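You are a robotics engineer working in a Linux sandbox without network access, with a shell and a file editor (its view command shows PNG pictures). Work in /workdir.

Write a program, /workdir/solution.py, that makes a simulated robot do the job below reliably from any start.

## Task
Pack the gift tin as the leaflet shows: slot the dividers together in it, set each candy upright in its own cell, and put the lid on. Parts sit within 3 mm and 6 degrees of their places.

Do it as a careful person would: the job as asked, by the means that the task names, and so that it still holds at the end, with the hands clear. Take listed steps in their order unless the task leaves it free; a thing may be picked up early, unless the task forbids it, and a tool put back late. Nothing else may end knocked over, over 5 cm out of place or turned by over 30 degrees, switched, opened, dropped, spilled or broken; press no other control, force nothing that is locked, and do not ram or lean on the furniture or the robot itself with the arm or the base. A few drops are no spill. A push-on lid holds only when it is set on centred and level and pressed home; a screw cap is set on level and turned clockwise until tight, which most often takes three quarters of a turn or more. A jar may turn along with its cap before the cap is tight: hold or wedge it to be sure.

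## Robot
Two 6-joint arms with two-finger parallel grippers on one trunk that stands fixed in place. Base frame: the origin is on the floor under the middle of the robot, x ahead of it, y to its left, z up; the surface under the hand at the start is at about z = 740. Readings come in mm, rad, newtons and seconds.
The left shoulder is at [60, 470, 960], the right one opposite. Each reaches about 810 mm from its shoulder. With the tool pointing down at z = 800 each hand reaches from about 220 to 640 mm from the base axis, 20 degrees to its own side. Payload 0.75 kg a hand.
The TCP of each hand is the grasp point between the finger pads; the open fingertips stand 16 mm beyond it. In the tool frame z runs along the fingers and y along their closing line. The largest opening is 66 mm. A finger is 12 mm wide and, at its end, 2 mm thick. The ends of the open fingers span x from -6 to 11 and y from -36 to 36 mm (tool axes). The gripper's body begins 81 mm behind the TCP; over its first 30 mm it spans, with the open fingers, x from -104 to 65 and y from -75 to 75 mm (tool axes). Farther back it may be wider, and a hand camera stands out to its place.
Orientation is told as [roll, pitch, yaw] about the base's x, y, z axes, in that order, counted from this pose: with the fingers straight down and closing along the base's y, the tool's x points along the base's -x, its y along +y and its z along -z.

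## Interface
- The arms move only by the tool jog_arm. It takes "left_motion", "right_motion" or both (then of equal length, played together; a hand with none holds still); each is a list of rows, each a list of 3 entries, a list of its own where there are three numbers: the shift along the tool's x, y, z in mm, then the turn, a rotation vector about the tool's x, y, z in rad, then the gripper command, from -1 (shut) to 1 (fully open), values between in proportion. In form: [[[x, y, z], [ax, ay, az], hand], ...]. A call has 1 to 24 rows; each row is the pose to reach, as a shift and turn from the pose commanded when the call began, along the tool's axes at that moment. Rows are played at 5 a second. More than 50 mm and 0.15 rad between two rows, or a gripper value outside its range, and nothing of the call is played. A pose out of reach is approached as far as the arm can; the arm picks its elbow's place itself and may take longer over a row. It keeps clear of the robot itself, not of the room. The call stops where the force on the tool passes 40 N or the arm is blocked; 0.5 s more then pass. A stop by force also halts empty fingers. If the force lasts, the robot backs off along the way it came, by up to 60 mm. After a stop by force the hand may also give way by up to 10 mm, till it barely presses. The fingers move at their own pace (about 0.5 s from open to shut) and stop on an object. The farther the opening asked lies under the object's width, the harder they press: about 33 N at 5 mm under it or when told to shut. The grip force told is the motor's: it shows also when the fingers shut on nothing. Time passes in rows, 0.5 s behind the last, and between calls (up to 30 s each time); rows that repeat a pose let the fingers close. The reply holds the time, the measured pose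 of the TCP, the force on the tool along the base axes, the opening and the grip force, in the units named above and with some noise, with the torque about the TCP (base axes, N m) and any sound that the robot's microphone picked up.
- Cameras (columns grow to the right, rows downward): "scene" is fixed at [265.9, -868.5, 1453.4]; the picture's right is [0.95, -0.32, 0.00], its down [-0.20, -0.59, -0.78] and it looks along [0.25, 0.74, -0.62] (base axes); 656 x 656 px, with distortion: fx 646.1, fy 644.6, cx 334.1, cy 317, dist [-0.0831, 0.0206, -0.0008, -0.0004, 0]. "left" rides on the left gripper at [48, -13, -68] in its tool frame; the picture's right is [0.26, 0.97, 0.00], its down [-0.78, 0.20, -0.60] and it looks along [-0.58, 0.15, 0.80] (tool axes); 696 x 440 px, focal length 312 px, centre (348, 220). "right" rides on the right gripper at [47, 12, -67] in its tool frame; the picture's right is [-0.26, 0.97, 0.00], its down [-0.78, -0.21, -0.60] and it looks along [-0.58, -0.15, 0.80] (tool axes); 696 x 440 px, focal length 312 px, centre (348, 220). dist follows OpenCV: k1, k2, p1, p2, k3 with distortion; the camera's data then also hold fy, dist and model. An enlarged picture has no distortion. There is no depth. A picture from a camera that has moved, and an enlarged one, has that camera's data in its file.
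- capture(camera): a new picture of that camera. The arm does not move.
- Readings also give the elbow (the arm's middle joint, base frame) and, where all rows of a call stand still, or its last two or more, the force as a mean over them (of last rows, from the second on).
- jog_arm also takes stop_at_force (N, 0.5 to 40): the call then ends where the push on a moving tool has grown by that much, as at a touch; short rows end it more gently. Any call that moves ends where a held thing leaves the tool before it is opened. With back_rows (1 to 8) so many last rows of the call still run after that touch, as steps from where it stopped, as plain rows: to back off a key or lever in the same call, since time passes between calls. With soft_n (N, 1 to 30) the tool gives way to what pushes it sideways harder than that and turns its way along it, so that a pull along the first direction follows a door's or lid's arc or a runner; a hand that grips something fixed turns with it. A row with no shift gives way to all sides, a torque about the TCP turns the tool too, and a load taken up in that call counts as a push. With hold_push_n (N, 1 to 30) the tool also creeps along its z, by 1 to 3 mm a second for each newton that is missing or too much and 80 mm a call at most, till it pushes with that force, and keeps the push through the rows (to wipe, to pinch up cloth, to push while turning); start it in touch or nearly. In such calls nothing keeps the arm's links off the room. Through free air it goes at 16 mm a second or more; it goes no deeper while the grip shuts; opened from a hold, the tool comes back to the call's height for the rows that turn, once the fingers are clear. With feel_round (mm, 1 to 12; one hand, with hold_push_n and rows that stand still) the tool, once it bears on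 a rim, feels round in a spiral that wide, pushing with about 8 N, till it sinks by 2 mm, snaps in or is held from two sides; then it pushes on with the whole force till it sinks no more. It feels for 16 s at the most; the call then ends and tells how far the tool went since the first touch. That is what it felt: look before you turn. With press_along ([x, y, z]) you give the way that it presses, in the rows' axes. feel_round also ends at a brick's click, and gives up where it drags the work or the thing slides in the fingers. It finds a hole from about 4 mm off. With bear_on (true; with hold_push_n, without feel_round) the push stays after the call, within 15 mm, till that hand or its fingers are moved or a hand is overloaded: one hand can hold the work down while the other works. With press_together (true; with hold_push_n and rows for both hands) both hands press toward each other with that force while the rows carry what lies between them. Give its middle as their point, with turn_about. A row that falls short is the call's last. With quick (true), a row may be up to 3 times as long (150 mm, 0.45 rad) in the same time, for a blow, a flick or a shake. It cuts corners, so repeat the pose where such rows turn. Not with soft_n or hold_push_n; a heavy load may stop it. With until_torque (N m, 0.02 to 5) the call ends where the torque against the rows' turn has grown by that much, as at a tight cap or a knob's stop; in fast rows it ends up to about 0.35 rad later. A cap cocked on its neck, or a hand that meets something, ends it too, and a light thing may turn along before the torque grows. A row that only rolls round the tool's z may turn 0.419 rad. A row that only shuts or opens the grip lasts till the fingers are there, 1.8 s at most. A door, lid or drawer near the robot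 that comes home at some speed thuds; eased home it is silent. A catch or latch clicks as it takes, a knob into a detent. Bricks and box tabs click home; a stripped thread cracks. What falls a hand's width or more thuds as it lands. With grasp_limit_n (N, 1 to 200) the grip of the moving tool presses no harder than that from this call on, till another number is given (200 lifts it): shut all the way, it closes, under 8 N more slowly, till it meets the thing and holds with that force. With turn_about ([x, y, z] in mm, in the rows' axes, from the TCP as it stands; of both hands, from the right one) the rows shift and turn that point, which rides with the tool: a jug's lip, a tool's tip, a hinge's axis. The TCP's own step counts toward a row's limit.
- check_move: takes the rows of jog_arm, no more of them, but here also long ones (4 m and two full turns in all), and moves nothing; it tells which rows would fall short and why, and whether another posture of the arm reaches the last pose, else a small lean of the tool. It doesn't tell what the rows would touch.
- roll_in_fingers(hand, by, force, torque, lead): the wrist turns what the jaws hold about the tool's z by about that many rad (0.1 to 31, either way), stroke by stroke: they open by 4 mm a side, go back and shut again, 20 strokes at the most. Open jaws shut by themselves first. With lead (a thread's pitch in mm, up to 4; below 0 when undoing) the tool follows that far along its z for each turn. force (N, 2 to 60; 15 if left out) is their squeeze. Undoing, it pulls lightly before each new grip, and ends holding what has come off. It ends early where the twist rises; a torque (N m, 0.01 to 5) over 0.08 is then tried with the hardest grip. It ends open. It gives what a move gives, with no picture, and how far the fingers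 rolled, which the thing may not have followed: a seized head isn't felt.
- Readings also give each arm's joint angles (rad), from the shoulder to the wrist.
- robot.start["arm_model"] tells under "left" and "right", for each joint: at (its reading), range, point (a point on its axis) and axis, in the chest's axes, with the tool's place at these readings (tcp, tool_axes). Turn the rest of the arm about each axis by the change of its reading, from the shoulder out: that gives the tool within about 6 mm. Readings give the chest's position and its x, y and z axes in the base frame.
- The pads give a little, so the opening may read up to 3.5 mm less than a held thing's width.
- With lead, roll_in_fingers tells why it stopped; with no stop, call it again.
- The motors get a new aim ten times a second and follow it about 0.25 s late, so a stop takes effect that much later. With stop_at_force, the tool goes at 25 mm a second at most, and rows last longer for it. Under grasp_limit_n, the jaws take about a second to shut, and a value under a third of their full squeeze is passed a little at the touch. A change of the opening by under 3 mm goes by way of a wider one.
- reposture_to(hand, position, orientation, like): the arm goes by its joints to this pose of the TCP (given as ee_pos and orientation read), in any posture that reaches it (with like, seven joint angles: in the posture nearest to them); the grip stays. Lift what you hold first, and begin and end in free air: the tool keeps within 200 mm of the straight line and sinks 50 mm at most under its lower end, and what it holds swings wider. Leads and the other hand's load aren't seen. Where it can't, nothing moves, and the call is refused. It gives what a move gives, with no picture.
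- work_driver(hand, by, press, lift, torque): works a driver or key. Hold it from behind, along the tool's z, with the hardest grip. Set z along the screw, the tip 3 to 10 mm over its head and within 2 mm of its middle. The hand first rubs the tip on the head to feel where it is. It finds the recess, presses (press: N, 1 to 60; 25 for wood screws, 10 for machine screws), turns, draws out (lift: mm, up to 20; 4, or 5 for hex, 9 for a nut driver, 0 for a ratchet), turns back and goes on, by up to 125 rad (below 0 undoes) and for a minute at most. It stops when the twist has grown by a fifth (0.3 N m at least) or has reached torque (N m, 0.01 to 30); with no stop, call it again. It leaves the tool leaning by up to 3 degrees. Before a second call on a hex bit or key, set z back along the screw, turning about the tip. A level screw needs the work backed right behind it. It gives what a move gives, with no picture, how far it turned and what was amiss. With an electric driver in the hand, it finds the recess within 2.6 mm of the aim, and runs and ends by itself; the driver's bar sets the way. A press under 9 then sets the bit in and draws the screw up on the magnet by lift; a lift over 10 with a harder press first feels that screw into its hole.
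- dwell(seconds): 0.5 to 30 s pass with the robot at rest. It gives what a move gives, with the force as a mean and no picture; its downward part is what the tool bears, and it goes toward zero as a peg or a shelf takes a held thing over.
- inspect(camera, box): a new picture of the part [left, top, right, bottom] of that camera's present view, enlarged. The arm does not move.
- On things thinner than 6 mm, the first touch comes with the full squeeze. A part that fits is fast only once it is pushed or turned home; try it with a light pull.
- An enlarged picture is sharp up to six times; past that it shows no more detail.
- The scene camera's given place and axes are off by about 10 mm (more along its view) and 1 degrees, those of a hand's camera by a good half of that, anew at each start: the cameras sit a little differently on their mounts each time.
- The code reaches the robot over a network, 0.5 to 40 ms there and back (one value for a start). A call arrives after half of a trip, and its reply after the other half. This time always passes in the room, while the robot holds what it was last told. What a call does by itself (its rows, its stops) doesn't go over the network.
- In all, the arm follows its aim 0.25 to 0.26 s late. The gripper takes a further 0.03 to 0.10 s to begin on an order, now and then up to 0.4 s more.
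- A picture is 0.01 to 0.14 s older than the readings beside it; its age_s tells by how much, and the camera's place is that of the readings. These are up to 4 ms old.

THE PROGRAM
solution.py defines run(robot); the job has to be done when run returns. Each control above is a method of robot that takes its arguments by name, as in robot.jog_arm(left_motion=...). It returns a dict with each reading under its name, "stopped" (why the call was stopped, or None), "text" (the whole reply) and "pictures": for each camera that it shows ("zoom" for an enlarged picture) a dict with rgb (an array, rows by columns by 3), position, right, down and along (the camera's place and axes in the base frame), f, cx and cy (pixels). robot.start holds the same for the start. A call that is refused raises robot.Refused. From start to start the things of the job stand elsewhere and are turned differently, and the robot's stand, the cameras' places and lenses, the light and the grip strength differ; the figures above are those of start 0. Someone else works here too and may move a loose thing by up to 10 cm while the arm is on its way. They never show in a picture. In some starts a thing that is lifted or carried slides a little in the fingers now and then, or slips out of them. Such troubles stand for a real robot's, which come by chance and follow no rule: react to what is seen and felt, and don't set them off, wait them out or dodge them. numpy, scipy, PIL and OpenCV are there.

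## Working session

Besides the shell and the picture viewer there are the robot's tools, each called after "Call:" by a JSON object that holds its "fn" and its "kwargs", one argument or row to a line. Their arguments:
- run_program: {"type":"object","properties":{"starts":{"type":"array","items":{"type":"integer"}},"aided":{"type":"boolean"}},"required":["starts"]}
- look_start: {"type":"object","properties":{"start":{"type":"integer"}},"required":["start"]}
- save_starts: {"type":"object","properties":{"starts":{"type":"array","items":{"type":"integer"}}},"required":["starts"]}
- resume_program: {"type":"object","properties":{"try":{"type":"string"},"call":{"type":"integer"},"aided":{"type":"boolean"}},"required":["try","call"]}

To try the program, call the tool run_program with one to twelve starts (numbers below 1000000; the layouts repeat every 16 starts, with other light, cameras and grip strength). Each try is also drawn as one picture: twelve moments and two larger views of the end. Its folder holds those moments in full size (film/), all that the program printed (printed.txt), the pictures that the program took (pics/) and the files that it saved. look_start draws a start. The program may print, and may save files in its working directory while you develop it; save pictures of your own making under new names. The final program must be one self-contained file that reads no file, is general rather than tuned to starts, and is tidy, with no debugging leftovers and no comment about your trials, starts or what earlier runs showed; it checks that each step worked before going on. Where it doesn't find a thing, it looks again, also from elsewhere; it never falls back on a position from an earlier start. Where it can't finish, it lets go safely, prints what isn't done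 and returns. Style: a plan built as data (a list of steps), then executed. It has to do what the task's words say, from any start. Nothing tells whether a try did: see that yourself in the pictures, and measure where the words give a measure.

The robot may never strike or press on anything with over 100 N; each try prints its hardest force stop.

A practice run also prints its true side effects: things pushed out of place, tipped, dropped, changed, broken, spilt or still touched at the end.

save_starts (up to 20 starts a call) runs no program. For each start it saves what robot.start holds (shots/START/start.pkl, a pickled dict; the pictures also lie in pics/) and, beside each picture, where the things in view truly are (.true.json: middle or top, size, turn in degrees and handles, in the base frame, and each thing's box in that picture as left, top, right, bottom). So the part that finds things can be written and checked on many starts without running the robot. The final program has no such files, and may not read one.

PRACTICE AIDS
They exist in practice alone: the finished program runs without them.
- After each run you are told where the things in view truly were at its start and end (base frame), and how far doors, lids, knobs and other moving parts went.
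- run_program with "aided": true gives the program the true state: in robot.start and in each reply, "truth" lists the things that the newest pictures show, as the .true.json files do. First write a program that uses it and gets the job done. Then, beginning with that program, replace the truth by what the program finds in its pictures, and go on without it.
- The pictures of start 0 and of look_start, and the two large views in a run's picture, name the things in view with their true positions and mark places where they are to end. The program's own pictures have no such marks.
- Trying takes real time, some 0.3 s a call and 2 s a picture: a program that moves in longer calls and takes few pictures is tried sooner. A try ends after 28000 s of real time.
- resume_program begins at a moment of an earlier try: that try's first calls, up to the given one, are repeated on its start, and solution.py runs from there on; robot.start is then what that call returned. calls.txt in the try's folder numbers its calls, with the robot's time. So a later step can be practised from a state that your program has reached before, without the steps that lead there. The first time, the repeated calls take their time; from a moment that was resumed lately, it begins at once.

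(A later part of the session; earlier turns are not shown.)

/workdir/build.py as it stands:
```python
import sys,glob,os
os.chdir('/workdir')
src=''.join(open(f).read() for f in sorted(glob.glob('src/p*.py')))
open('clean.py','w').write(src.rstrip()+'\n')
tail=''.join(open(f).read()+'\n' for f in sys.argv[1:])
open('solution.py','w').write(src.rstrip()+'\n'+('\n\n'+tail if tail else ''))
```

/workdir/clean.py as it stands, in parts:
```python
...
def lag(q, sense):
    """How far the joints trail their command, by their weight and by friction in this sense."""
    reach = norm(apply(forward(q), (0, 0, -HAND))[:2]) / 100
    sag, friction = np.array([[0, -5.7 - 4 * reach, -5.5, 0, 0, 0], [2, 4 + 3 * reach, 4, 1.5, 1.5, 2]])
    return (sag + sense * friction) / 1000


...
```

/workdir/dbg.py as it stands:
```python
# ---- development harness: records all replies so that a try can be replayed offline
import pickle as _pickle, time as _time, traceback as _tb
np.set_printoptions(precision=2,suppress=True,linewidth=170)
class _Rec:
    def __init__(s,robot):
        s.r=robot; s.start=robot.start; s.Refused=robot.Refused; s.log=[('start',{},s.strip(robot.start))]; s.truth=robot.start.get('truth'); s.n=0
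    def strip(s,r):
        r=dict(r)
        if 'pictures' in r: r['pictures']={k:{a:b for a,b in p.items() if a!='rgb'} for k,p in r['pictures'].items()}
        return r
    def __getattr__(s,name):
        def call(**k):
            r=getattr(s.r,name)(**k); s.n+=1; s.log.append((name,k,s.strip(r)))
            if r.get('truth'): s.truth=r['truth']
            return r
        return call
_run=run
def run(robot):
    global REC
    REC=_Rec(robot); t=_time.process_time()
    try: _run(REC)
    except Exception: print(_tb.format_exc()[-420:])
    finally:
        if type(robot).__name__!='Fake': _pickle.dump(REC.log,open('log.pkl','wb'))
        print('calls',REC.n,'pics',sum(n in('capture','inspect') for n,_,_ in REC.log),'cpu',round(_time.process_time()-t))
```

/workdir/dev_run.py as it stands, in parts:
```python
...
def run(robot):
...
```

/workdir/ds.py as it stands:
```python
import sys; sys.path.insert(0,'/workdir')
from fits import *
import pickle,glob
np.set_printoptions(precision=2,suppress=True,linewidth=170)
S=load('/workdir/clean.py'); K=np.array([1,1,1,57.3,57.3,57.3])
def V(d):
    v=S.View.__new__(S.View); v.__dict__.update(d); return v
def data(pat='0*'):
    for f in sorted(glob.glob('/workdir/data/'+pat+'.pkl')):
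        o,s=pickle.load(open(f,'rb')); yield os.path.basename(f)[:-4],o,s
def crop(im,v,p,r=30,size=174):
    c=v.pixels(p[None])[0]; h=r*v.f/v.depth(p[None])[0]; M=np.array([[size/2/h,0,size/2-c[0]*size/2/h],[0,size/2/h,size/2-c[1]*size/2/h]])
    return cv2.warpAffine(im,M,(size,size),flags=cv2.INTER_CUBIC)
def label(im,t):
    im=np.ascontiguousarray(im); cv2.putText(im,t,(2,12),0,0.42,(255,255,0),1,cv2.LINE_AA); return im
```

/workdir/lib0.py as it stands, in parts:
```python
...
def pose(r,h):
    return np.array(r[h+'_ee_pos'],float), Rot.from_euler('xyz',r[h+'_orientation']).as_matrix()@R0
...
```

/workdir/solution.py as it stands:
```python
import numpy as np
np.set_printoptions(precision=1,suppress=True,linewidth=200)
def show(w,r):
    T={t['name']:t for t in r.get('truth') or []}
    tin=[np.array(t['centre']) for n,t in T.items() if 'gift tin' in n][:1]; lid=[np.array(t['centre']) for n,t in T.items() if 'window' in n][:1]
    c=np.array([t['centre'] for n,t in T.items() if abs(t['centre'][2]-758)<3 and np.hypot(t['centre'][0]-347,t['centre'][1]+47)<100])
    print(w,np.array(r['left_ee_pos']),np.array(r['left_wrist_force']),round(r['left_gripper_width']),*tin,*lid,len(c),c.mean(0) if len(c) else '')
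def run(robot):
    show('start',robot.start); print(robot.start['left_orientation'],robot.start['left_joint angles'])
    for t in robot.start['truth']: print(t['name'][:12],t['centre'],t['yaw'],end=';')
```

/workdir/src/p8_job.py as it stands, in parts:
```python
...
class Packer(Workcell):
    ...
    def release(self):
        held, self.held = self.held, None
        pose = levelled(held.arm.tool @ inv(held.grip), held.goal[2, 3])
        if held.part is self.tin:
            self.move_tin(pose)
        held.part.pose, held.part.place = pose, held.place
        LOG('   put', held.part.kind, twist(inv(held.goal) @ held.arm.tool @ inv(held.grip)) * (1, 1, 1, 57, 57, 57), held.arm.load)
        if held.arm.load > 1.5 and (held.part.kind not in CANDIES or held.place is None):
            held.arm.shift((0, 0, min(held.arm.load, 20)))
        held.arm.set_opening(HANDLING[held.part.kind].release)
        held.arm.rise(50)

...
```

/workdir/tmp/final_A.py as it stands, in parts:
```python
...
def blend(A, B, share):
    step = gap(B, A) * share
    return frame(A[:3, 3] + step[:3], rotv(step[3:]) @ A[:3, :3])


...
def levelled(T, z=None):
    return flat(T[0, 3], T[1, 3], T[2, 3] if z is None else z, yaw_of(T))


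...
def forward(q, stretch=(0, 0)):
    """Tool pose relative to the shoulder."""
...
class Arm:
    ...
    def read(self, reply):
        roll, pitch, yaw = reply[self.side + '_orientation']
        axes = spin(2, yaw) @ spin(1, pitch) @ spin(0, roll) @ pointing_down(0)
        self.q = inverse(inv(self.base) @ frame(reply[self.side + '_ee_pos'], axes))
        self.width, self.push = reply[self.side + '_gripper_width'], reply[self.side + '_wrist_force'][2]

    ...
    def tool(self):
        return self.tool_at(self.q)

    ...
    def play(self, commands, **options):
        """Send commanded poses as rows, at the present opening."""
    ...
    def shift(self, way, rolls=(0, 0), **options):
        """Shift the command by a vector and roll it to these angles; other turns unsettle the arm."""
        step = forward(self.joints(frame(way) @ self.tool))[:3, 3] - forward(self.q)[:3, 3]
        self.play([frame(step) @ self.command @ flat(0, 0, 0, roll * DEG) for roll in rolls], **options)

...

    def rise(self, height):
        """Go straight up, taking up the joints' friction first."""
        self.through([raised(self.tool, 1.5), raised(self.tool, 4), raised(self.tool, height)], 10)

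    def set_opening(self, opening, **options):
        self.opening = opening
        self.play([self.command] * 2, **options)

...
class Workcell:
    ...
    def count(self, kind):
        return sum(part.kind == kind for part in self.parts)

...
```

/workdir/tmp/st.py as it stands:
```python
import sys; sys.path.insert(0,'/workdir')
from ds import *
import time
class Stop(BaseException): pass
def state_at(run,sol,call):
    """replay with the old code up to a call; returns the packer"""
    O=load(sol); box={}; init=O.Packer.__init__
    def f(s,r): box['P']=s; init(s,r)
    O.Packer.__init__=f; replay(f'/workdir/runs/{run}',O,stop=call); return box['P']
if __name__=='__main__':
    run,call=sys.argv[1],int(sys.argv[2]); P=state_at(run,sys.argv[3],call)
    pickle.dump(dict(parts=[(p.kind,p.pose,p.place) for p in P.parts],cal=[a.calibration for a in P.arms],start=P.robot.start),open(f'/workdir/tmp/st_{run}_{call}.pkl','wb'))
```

```bash
cd /workdir && ls runs/03[789]_*/state_16_* | sed 's/runs\///' | tr '\n' ' '; echo; for d in runs/03[789]_*; do echo -n "$(basename $d) "; grep -E 'transfer.* lid ' $d/notes.txt | head -1 | cut -c1-150; echo; done | grep lid; cat tmp/inject3.py | head -30; ls *.py; grep -l STATE *.py tmp/*.py
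```

```text
037_start64/state_16_807.txt 037_start67/state_16_911.txt 037_start76/state_16_946.txt 037_start77/state_16_974.txt 037_start78/state_16_889.txt 037_start79/state_16_914.txt 037_start81/state_16_797.txt 037_start82/state_16_965.txt 037_start85/state_16_958.txt 037_start88/state_16_874.txt 038_start86/state_16_1221.txt 038_start90/state_16_1278.txt 038_start91/state_16_1086.txt 038_start92/state_16_1172.txt 038_start93/state_16_1042.txt 038_start94/state_16_1067.txt 038_start95/state_16_1009.txt 038_start96/state_16_1084.txt 038_start99/state_16_1132.txt 039_start100/state_16_885.txt 039_start101/state_16_877.txt 039_start102/state_16_866.txt 039_start103/state_16_1004.txt 039_start104/state_16_877.txt 039_start105/state_16_882.txt 039_start106/state_16_826.txt 039_start107/state_16_1040.txt 039_start108/state_16_1097.txt 039_start111/state_16_997.txt 039_start94/state_16_915.txt 
037_start64 [807] transfer left lid [642. 188.] -> [350.03 -40.84] lean 30 [-0.91  0.79  1.29 -0.52  0.89  1.26]
037_start67 [990] transfer left lid [678. 284.] -> [357.68  -3.19] lean 30 [-1.11  0.64  1.59  0.56  0.52 -0.89]
037_start76 [1020] transfer left lid [686. 348.] -> [339.68  41.87] lean 25 [-1.16  0.62  1.61  0.62  0.74 -1.34]
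037_start77 [974] transfer left lid [666. 308.] -> [361.67  -4.42] lean 25 [-1.14  0.76  1.33  0.52  0.92 -1.27]
037_start78 [889] transfer left lid [618. 384.] -> [359.67  -2.66] lean 5 [-1.03  0.84  1.1   0.1   1.18 -0.3 ]
037_start79 [1028] transfer left lid [650. 396.] -> [336.81  49.34] lean 15 [-0.89  0.76  1.27 -0.26  1.22  1.97]
037_start81 [834] transfer left lid [666. 196.] -> [352.2  -51.73] lean 35 [-1.24  0.87  1.16  0.65  0.96 -1.52]
037_start82 [998] transfer left lid [610. 184.] -> [354.33 -28.62] lean 20 [-0.93  0.83  1.16 -0.37  0.97  1.25]
037_start85 [958] transfer left lid [630. 356.] -> [341.56   4.59] lean 10 [-1.04  0.73  1.31  0.07  0.94 -0.53]
037_start88 [951] transfer left lid [634. 308.] -> [358.41  -4.79] lean 15 [-0.92  0.79  1.21 -0.29  1.02  1.16]
038_start86 [1221] transfer left lid [658. 316.] -> [362.77  -2.78] lean 20 [-1.02  0.68  1.44  0.09  0.68 -0.35]
038_start90 [1315] transfer left lid [726. 332.] -> [348.73  10.33] lean 35 [-0.89  0.6   1.7  -0.87  0.43  1.35]
038_start91 [1160] transfer left lid [646. 396.] -> [337.49  45.07] lean 15 [-0.89  0.7   1.38 -0.3   1.06  1.77]
038_start92 [1172] transfer left lid [686. 348.] -> [340.79  43.94] lean 25 [-1.16  0.63  1.59  0.62  0.76 -1.36]
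038_start93 [1042] transfer left lid [666. 308.] -> [360.04  -0.92] lean 25 [-1.14  0.75  1.34  0.52  0.93 -1.3 ]
038_start94 [1067] transfer left lid [614. 384.] -> [359.33  -6.86] lean 5 [-1.04  0.85  1.08  0.11  1.19 -0.31]
038_start95 [1009] transfer left lid [650. 396.] -> [349.    46.52] lean 15 [-0.87  0.81  1.18 -0.26  1.27  1.99]
038_start96 [1084] transfer left lid [642. 188.] -> [350.7  -45.09] lean 30 [-0.91  0.81  1.25 -0.51  0.91  1.27]
038_start99 [1132] transfer left lid [678. 284.] -> [361.67   7.7 ] lean 30 [-1.09  0.62  1.63  0.55  0.48 -0.87]
039_start100 [885] transfer left lid [642. 312.] -> [358.19  -2.92] lean 15 [-1.07  0.8   1.2   0.22  1.05 -1.14]
039_start101 [877] transfer left lid [630. 356.] -> [341.81   3.73] lean 10 [-1.04  0.74  1.31  0.07  0.94 -0.52]
039_start102 [904] transfer left lid [654. 320.] -> [361.3   -7.06] lean 20 [-0.98  0.69  1.43 -0.13  0.67  0.22]
039_start103 [1046] transfer left lid [730. 408.] -> [344.71  49.74] lean 35 [-1.24  0.68  1.56  0.88  0.9  -1.89]
039_start104 [877] transfer left lid [634. 308.] -> [360.47  -5.68] lean 15 [-0.93  0.79  1.22 -0.27  0.99  1.  ]
039_start105 [882] transfer left lid [626. 252.] -> [361.     9.48] lean 15 [-1.02  0.71  1.36  0.09  0.88 -0.73]
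039_start106 [826] transfer left lid [726. 332.] -> [360.68  -1.43] lean 35 [-0.89  0.64  1.62 -0.82  0.45  1.28]
039_start107 [1040] transfer left lid [646. 396.] -> [344.93  49.9 ] lean 15 [-0.92  0.59  1.58 -0.21  0.77  0.83]
039_start108 [1097] transfer left lid [686. 348.] -> [337.68  44.01] lean 25 [-1.16  0.62  1.61  0.63  0.76 -1.39]
039_start111 [997] transfer left lid [650. 396.] -> [350.49  49.53] lean 15 [-1.03  0.61  1.56  0.22  0.78 -0.85]
039_start94 [915] transfer left lid [614. 384.] -> [357.62  -5.53] lean 5 [-1.04  0.85  1.09  0.11  1.18 -0.31]
_INJ={}; _play=Arm.play; _pick=Packer.pick
def pick(self,t):
    if 'rng' not in _INJ:
        _INJ.update(P=self,n=0,rng=np.random.default_rng(int(abs(REC.start['left_ee_pos'][0]*10+REC.start['right_ee_pos'][1]*1000))))
    _INJ['count']=None; _pick(self,t)
    if t.part.kind=='lid':
        _INJ['n']+=1
        if _INJ['n']<=2: _INJ['count']=int(_INJ['rng'].choice([0,0,0,1,1,2,4]))
def play(self,commands,**o):
    P=_INJ.get('P')
    if P and P.held and P.held.arm is self and _INJ.get('count') is not None:
        _INJ['count']-=1
        if _INJ['count']<0:
            _INJ['count']=None; k=max(1,int(len(commands)*_INJ['rng'].uniform(0.3,1))); _play(self,commands[:k])
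            p=(self.tool@inv(P.held.grip))[:3,3]; self.set_opening(41.); kind=P.held.part.kind
            LOG('INJECT',kind,'from',p,'in tin frame',apply(inv(P.tin.pose),p)); raise Trouble('injected slip')
    return _play(self,commands,**o)
Arm.play=play; Packer.pick=pick
build.py
clean.py
dbg.py
dev.py
dev_run.py
ds.py
final.py
fits.py
kin0.py
lib0.py
place.py
replay.py
solution.py
sub.py
tools.py
vis0.py
dev_run.py
tmp/sol030.py
tmp/sol032.py
tmp/sol033.py
tmp/sol035.py
tmp/sol036.py
tmp/sol038.py
```

```bash
cd /workdir && cat > tmp/lidtest.py <<'E'
_sits=Packer.sits; _N=[0]
def _state(P):
    T=REC.truth; c=P.tin.pose[:2,3]
    near=[t for t in T if norm(np.array(t['centre'][:2])-c)<100]
    tin=np.mean([t['centre'][:2] for t in near if 'divider' in t['name'] or 'tin' in t['name']],0)
    cand={i:np.array(t['centre'][:2]) for i,t in enumerate(T) if t in near and abs(t['centre'][2]-758)<2.5}
    lid=[t['centre'][2] for t in near if 'window' in t['name']]
    return tin,np.mean(list(cand.values()),0),len(near),lid
def release(self):
    held,self.held=self.held,None; arm=held.arm; mode=MODES[_N[0]%len(MODES)]; _N[0]+=1
    held.part.pose,held.part.place=levelled(arm.tool@inv(held.grip),held.goal[2,3]),held.place
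    S=[(_state(self),arm.tool[:3,3],arm.push)]; load=arm.load
    if mode==0: arm.shift((0,0,min(arm.load,20)))
    else:
        sense=np.array([0,{1:0,2:-.5,3:-.9}[mode],0,0,0,0]); T=forward(arm.q+lag(arm.q,sense))
        arm.play([blend(arm.command,T,k/5) for k in (1,2,3,4,5,5)])
    S.append((_state(self),arm.tool[:3,3],arm.push)); arm.set_opening(42)
    S.append((_state(self),arm.tool[:3,3],arm.push)); arm.rise(50)
    S.append((_state(self),arm.tool[:3,3],arm.push))
    f=lambda v:'(%s)'%' '.join('%.1f'%x for x in v)
    print('m',mode,'L%.0f'%load,*['%s tin%s tool%s F%.0f'%(w,f(b[0][0]-a[0][0]),f(b[1]-a[1]),b[2]) for w,a,b in zip(('ease','open'),S,S[1:])],'rise',f(S[3][0][0]-S[2][0][0]),'slide',f(S[3][0][1]-S[0][0][1]-S[3][0][0]+S[0][0][0]),S[1][0][3])
def sits(self,part):
    return _N[0]>=TRIALS and _sits(self,part) if part.kind=='lid' else _sits(self,part)
Packer.release=release; Packer.sits=sits
E
cat > tmp/mk.py <<'E'
import sys,glob,os,subprocess
f=glob.glob(f'/workdir/runs/{sys.argv[1]}/state_16_*')[0]
open('/workdir/tmp/st.py','w').write(f'STATE={open(f).read()!r}\nSTEPS=[16]\n'+'\n'.join(sys.argv[3:])+'\n')
subprocess.run(['python','build.py','dev_run.py',sys.argv[2],'tmp/st.py','dbg.py'],cwd='/workdir'); print(f)
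E
python tmp/mk.py 037_start81 tmp/lidtest.py 'MODES=[0,1,2,3]' 'TRIALS=7'; grep -n "close" runs/037_start81/notes.txt
```

```text
/workdir/runs/037_start81/state_16_797.txt
753:[834] == close
```

Call:
{"fn": "resume_program", "kwargs": {
  "try": "037_start81",
  "call": 797,
  "aided": true
}}

```text
start 81: the program ran to its end; ended at 1116 s after 0 calls; force stops 0; side effects: none; picture: runs/045_start81/film.png
truly, at the start (base frame, mm): gift tin middle [548.0, -97.0, 761.0], turned 2.0 degrees; short divider middle [389.0, 190.0, 756.0], turned 1.0 degrees; long divider middle [389.0, 150.0, 756.0], turned 1.0 degrees; short divider middle [390.0, 110.0, 756.0], turned 1.0 degrees; long divider middle [390.0, 70.0, 756.0], turned 1.0 degrees; pecan praline middle [410.0, -527.0, 755.0], turned -57.0 degrees; divinity candy middle [651.0, -259.0, 755.0], turned -4.0 degrees; pecan chocolate middle [305.0, -311.0, 755.0], turned 38.0 degrees; pecan praline middle [300.0, -238.0, 755.0], turned 129.0 degrees; foil truffle middle [587.0, -224.0, 755.0], turned 85.0 degrees; pecan praline middle [344.0, -40.0, 755.0], turned 148.0 degrees; pecan chocolate middle [517.0, -324.0, 759.0], turned -121.0 degrees; divinity candy middle [435.0, -317.0, 759.0], turned 166.0 degrees; pecan praline middle [529.0, -447.0, 759.0], turned -48.0 degrees; window lid middle [664.0, 194.0, 759.0], turned 143.0 degrees; divider block middle [390.0, 130.0, 747.0], turned -89.0 degrees
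truly, at the end (base frame, mm): gift tin middle [350.0, -52.0, 761.0], turned 3.0 degrees; short divider middle [380.0, -50.0, 753.0], turned 94.0 degrees; long divider middle [349.0, -25.0, 753.0], turned 3.0 degrees; short divider middle [321.0, -53.0, 753.0], turned -86.0 degrees; long divider middle [352.0, -78.0, 753.0], turned 3.0 degrees; pecan praline middle [292.0, -55.0, 758.0], turned 7.0 degrees; divinity candy middle [346.0, 2.0, 758.0], turned 2.0 degrees; pecan chocolate middle [406.0, 6.0, 758.0], turned 4.0 degrees; pecan praline middle [287.0, -2.0, 758.0], turned 3.0 degrees; foil truffle middle [350.0, -52.0, 758.0], turned -4.0 degrees; pecan praline middle [412.0, -101.0, 758.0], turned -178.0 degrees; pecan chocolate middle [295.0, -109.0, 758.0], turned -176.0 degrees; divinity candy middle [353.0, -104.0, 758.0], turned 2.0 degrees; pecan praline middle [408.0, -48.0, 758.0], turned -174.0 degrees; window lid middle [664.0, 194.0, 759.0], turned 143.0 degrees; sign post middle [433.0, 552.0, 788.0], turned -90.0 degrees
se @ grip, opening, near_part, least_room) - drawback
              ~~~~^^^^^^^^^^^^^^^^^^^^^^^^^^^^^^^^^^^^^^^^^^^^^^^^^^^^^^^
  File "solution.py", line 1310, in ease
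    mishaps = sum(apart(T, snag) < 20 and norm(gap(T, snag)[3:]) < 15 * DEG for snag in arm.snags)
                                                                                        ^^^^^^^^^
AttributeError: 'Arm' object has no attribute 'snags'

calls 797 pics 0 cpu 0
```

```bash
cd /workdir && ls runs | tail -4 && sed -i '1i Arm.snags=[]' tmp/lidtest.py && python tmp/mk.py 037_start81 tmp/lidtest.py 'MODES=[0,1,2,3]' 'TRIALS=7'
```

```text
042_start2001
043_start2001
044_start2001
045_start81
/workdir/runs/037_start81/state_16_797.txt
```

Call:
{"fn": "resume_program", "kwargs": {
  "try": "037_start81",
  "call": 797,
  "aided": true
}}

```text
start 81: the program ran to its end; ended at 1572 s after 347 calls; force stops 0; side effects: none; picture: runs/046_start81/film.png
truly, at the start (base frame, mm): gift tin middle [548.0, -97.0, 761.0], turned 2.0 degrees; short divider middle [389.0, 190.0, 756.0], turned 1.0 degrees; long divider middle [389.0, 150.0, 756.0], turned 1.0 degrees; short divider middle [390.0, 110.0, 756.0], turned 1.0 degrees; long divider middle [390.0, 70.0, 756.0], turned 1.0 degrees; pecan praline middle [410.0, -527.0, 755.0], turned -57.0 degrees; divinity candy middle [651.0, -259.0, 755.0], turned -4.0 degrees; pecan chocolate middle [305.0, -311.0, 755.0], turned 38.0 degrees; pecan praline middle [300.0, -238.0, 755.0], turned 129.0 degrees; foil truffle middle [587.0, -224.0, 755.0], turned 85.0 degrees; pecan praline middle [344.0, -40.0, 755.0], turned 148.0 degrees; pecan chocolate middle [517.0, -324.0, 759.0], turned -121.0 degrees; divinity candy middle [435.0, -317.0, 759.0], turned 166.0 degrees; pecan praline middle [529.0, -447.0, 759.0], turned -48.0 degrees; window lid middle [664.0, 194.0, 759.0],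 turned 143.0 degrees; divider block middle [390.0, 130.0, 747.0], turned -89.0 degrees
truly, at the end (base frame, mm): gift tin middle [354.0, -53.0, 761.0], turned 2.0 degrees; short divider middle [383.0, -53.0, 753.0], turned 93.0 degrees; long divider middle [352.0, -27.0, 753.0], turned 2.0 degrees; short divider middle [324.0, -55.0, 753.0], turned -87.0 degrees; long divider middle [355.0, -80.0, 753.0], turned 2.0 degrees; pecan praline middle [296.0, -55.0, 758.0], turned 6.0 degrees; divinity candy middle [350.0, 2.0, 758.0], turned 1.0 degrees; pecan chocolate middle [410.0, 4.0, 758.0], turned 3.0 degrees; pecan praline middle [291.0, -2.0, 758.0], turned 2.0 degrees; foil truffle middle [354.0, -52.0, 758.0], turned -5.0 degrees; pecan praline middle [415.0, -102.0, 758.0], turned -179.0 degrees; pecan chocolate middle [297.0, -109.0, 758.0], turned -177.0 degrees; divinity candy middle [356.0, -105.0, 758.0], turned 1.0 degrees; pecan praline middle [411.0, -49.0, 758.0], turned -175.0 degrees; window lid middle [354.0, -53.0, 790.0], turned -178.0 degrees; sign post middle [433.0, 552.0, 788.0], turned -90.0 degrees
m 0 L17 ease tin(0.0 0.0) tool(-0.9 0.6 0.2) F7 open tin(0.0 0.0) tool(-2.2 2.1 -2.8) F3 rise (0.0 0.0) slide (0.0 0.0) [790.0]
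m 1 L18 ease tin(0.2 0.0) tool(-0.1 -0.0 0.2) F-1 open tin(0.0 0.0) tool(0.4 0.7 0.1) F-0 rise (0.0 0.0) slide (-0.1 0.0) [790.0]
m 2 L15 ease tin(0.0 0.0) tool(-0.1 0.1 0.7) F-2 open tin(0.0 0.0) tool(0.6 0.5 0.3) F-1 rise (0.0 0.0) slide (0.0 0.1) [790.0]
m 3 L17 ease tin(0.2 0.2) tool(0.1 0.1 0.3) F-3 open tin(0.0 0.0) tool(0.3 0.0 -0.1) F-2 rise (0.0 0.0) slide (-0.1 -0.1) [790.0]
m 0 L18 ease tin(0.0 0.0) tool(-1.0 -1.3 0.3) F-1 open tin(0.0 0.0) tool(-0.4 -0.9 -0.2) F-0 rise (0.0 0.0) slide (0.0 0.0) [790.0]
m 1 L17 ease tin(0.0 0.4) tool(0.0 -0.0 0.2) F-0 open tin(0.0 0.0) tool(-0.4 0.0 -1.4) F-1 rise (0.0 0.0) slide (0.0 -0.1) [790.0]
m 2 L17 ease tin(0.0 0.0) tool(-0.1 -0.1 0.2) F-2 open tin(0.0 0.0) tool(0.1 0.1 0.3) F-2 rise (0.0 0.0) slide (0.3 0.1) [790.0]
calls 1144 pics 49 cpu 67
```

```bash
cd /workdir && cat runs/046_start81/printed.txt
```

```text
m 0 L17 ease tin(0.0 0.0) tool(-0.9 0.6 0.2) F7 open tin(0.0 0.0) tool(-2.2 2.1 -2.8) F3 rise (0.0 0.0) slide (0.0 0.0) [790.0]
m 1 L18 ease tin(0.2 0.0) tool(-0.1 -0.0 0.2) F-1 open tin(0.0 0.0) tool(0.4 0.7 0.1) F-0 rise (0.0 0.0) slide (-0.1 0.0) [790.0]
m 2 L15 ease tin(0.0 0.0) tool(-0.1 0.1 0.7) F-2 open tin(0.0 0.0) tool(0.6 0.5 0.3) F-1 rise (0.0 0.0) slide (0.0 0.1) [790.0]
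m 3 L17 ease tin(0.2 0.2) tool(0.1 0.1 0.3) F-3 open tin(0.0 0.0) tool(0.3 0.0 -0.1) F-2 rise (0.0 0.0) slide (-0.1 -0.1) [790.0]
m 0 L18 ease tin(0.0 0.0) tool(-1.0 -1.3 0.3) F-1 open tin(0.0 0.0) tool(-0.4 -0.9 -0.2) F-0 rise (0.0 0.0) slide (0.0 0.0) [790.0]
m 1 L17 ease tin(0.0 0.4) tool(0.0 -0.0 0.2) F-0 open tin(0.0 0.0) tool(-0.4 0.0 -1.4) F-1 rise (0.0 0.0) slide (0.0 -0.1) [790.0]
m 2 L17 ease tin(0.0 0.0) tool(-0.1 -0.1 0.2) F-2 open tin(0.0 0.0) tool(0.1 0.1 0.3) F-2 rise (0.0 0.0) slide (0.3 0.1) [790.0]
calls 1144 pics 49 cpu 67
```

```bash
cd /workdir && cp -r src src_bak_A && python - <<'E'
def sub(f,a,b):
    s=open(f).read(); assert s.count(a)==1,(f,a); open(f,'w').write(s.replace(a,b))
sub('src/p2_arm.py','''    def rise(self, height):
''','''    def relax(self):
        """Ease the command back to where the joints stand, so that the tool does not spring as it lets go."""
        rest = forward(self.q + lag(self.q, 0))
        self.play([blend(self.command, rest, k / 5) for k in (1, 2, 3, 4, 5, 5)])

    def rise(self, height):
''')
sub('src/p8_job.py','held.arm.shift((0, 0, min(held.arm.load, 20)))','held.arm.relax()')
E
grep -n "shift(" src/*.py; python final.py && cp solution.py tmp/final_B.py && diff tmp/final_A.py tmp/final_B.py; python -c "import ast;ast.parse(open('solution.py').read())"
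```

```text
src/p2_arm.py:190:    def shift(self, way, rolls=(0, 0), **options):
src/p2_arm.py:222:            self.shift(axes @ (np.clip(out, *sorted((arc * drop, (arc - 0.25 * self.sense) * drop))), across, -drop))
src/p8_job.py:127:        arm.shift((0, 0, 0), (roll, roll))
src/p8_job.py:148:        arm.shift((0, 0, 0), [self.lower_askew(final, TIN_HEIGHT - 7, 3)] * 2)
src/p8_job.py:159:            arm.shift((0, 0, 0), 1.5 * np.array([1, 1, -1, -1, 0, 0]))
src/p8_job.py:192:            arm.shift((0, 0, 0), 2 * np.array([1, 1, -1, -1, 0, 0]))
undefined set()
unused set()
unused local set_down {'_attempt'}
lines 2108 long []
389a390,394
>     def relax(self):
>         """Ease the command back to where the joints stand, so that the tool does not spring as it lets go."""
>         rest = forward(self.q + lag(self.q, 0))
>         self.play([blend(self.command, rest, k / 5) for k in (1, 2, 3, 4, 5, 5)])
> 
1816c1821
<             held.arm.shift((0, 0, min(held.arm.load, 20)))
---
>             held.arm.relax()
```

```bash
cd /workdir && python - <<'E'
def sub(f,a,b):
    s=open(f).read(); assert s.count(a)==1,(f,a); open(f,'w').write(s.replace(a,b))
sub('src/p2_arm.py','def shift(self, way, rolls=(0, 0), **options):','def shift(self, way, rolls=(0, 0)):')
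sub('src/p2_arm.py','for roll in rolls], **options)','for roll in rolls])')
E
python final.py && cp solution.py tmp/final_B.py && diff tmp/final_A.py tmp/final_B.py
```

```text
undefined set()
unused set()
unused local set_down {'_attempt'}
lines 2108 long []
325c325
<     def shift(self, way, rolls=(0, 0), **options):
---
>     def shift(self, way, rolls=(0, 0)):
328c328
<         self.play([frame(step) @ self.command @ flat(0, 0, 0, roll * DEG) for roll in rolls], **options)
---
>         self.play([frame(step) @ self.command @ flat(0, 0, 0, roll * DEG) for roll in rolls])
389a390,394
>     def relax(self):
>         """Ease the command back to where the joints stand, so that the tool does not spring as it lets go."""
>         rest = forward(self.q + lag(self.q, 0))
>         self.play([blend(self.command, rest, k / 5) for k in (1, 2, 3, 4, 5, 5)])
> 
1816c1821
<             held.arm.shift((0, 0, min(held.arm.load, 20)))
---
>             held.arm.relax()
```

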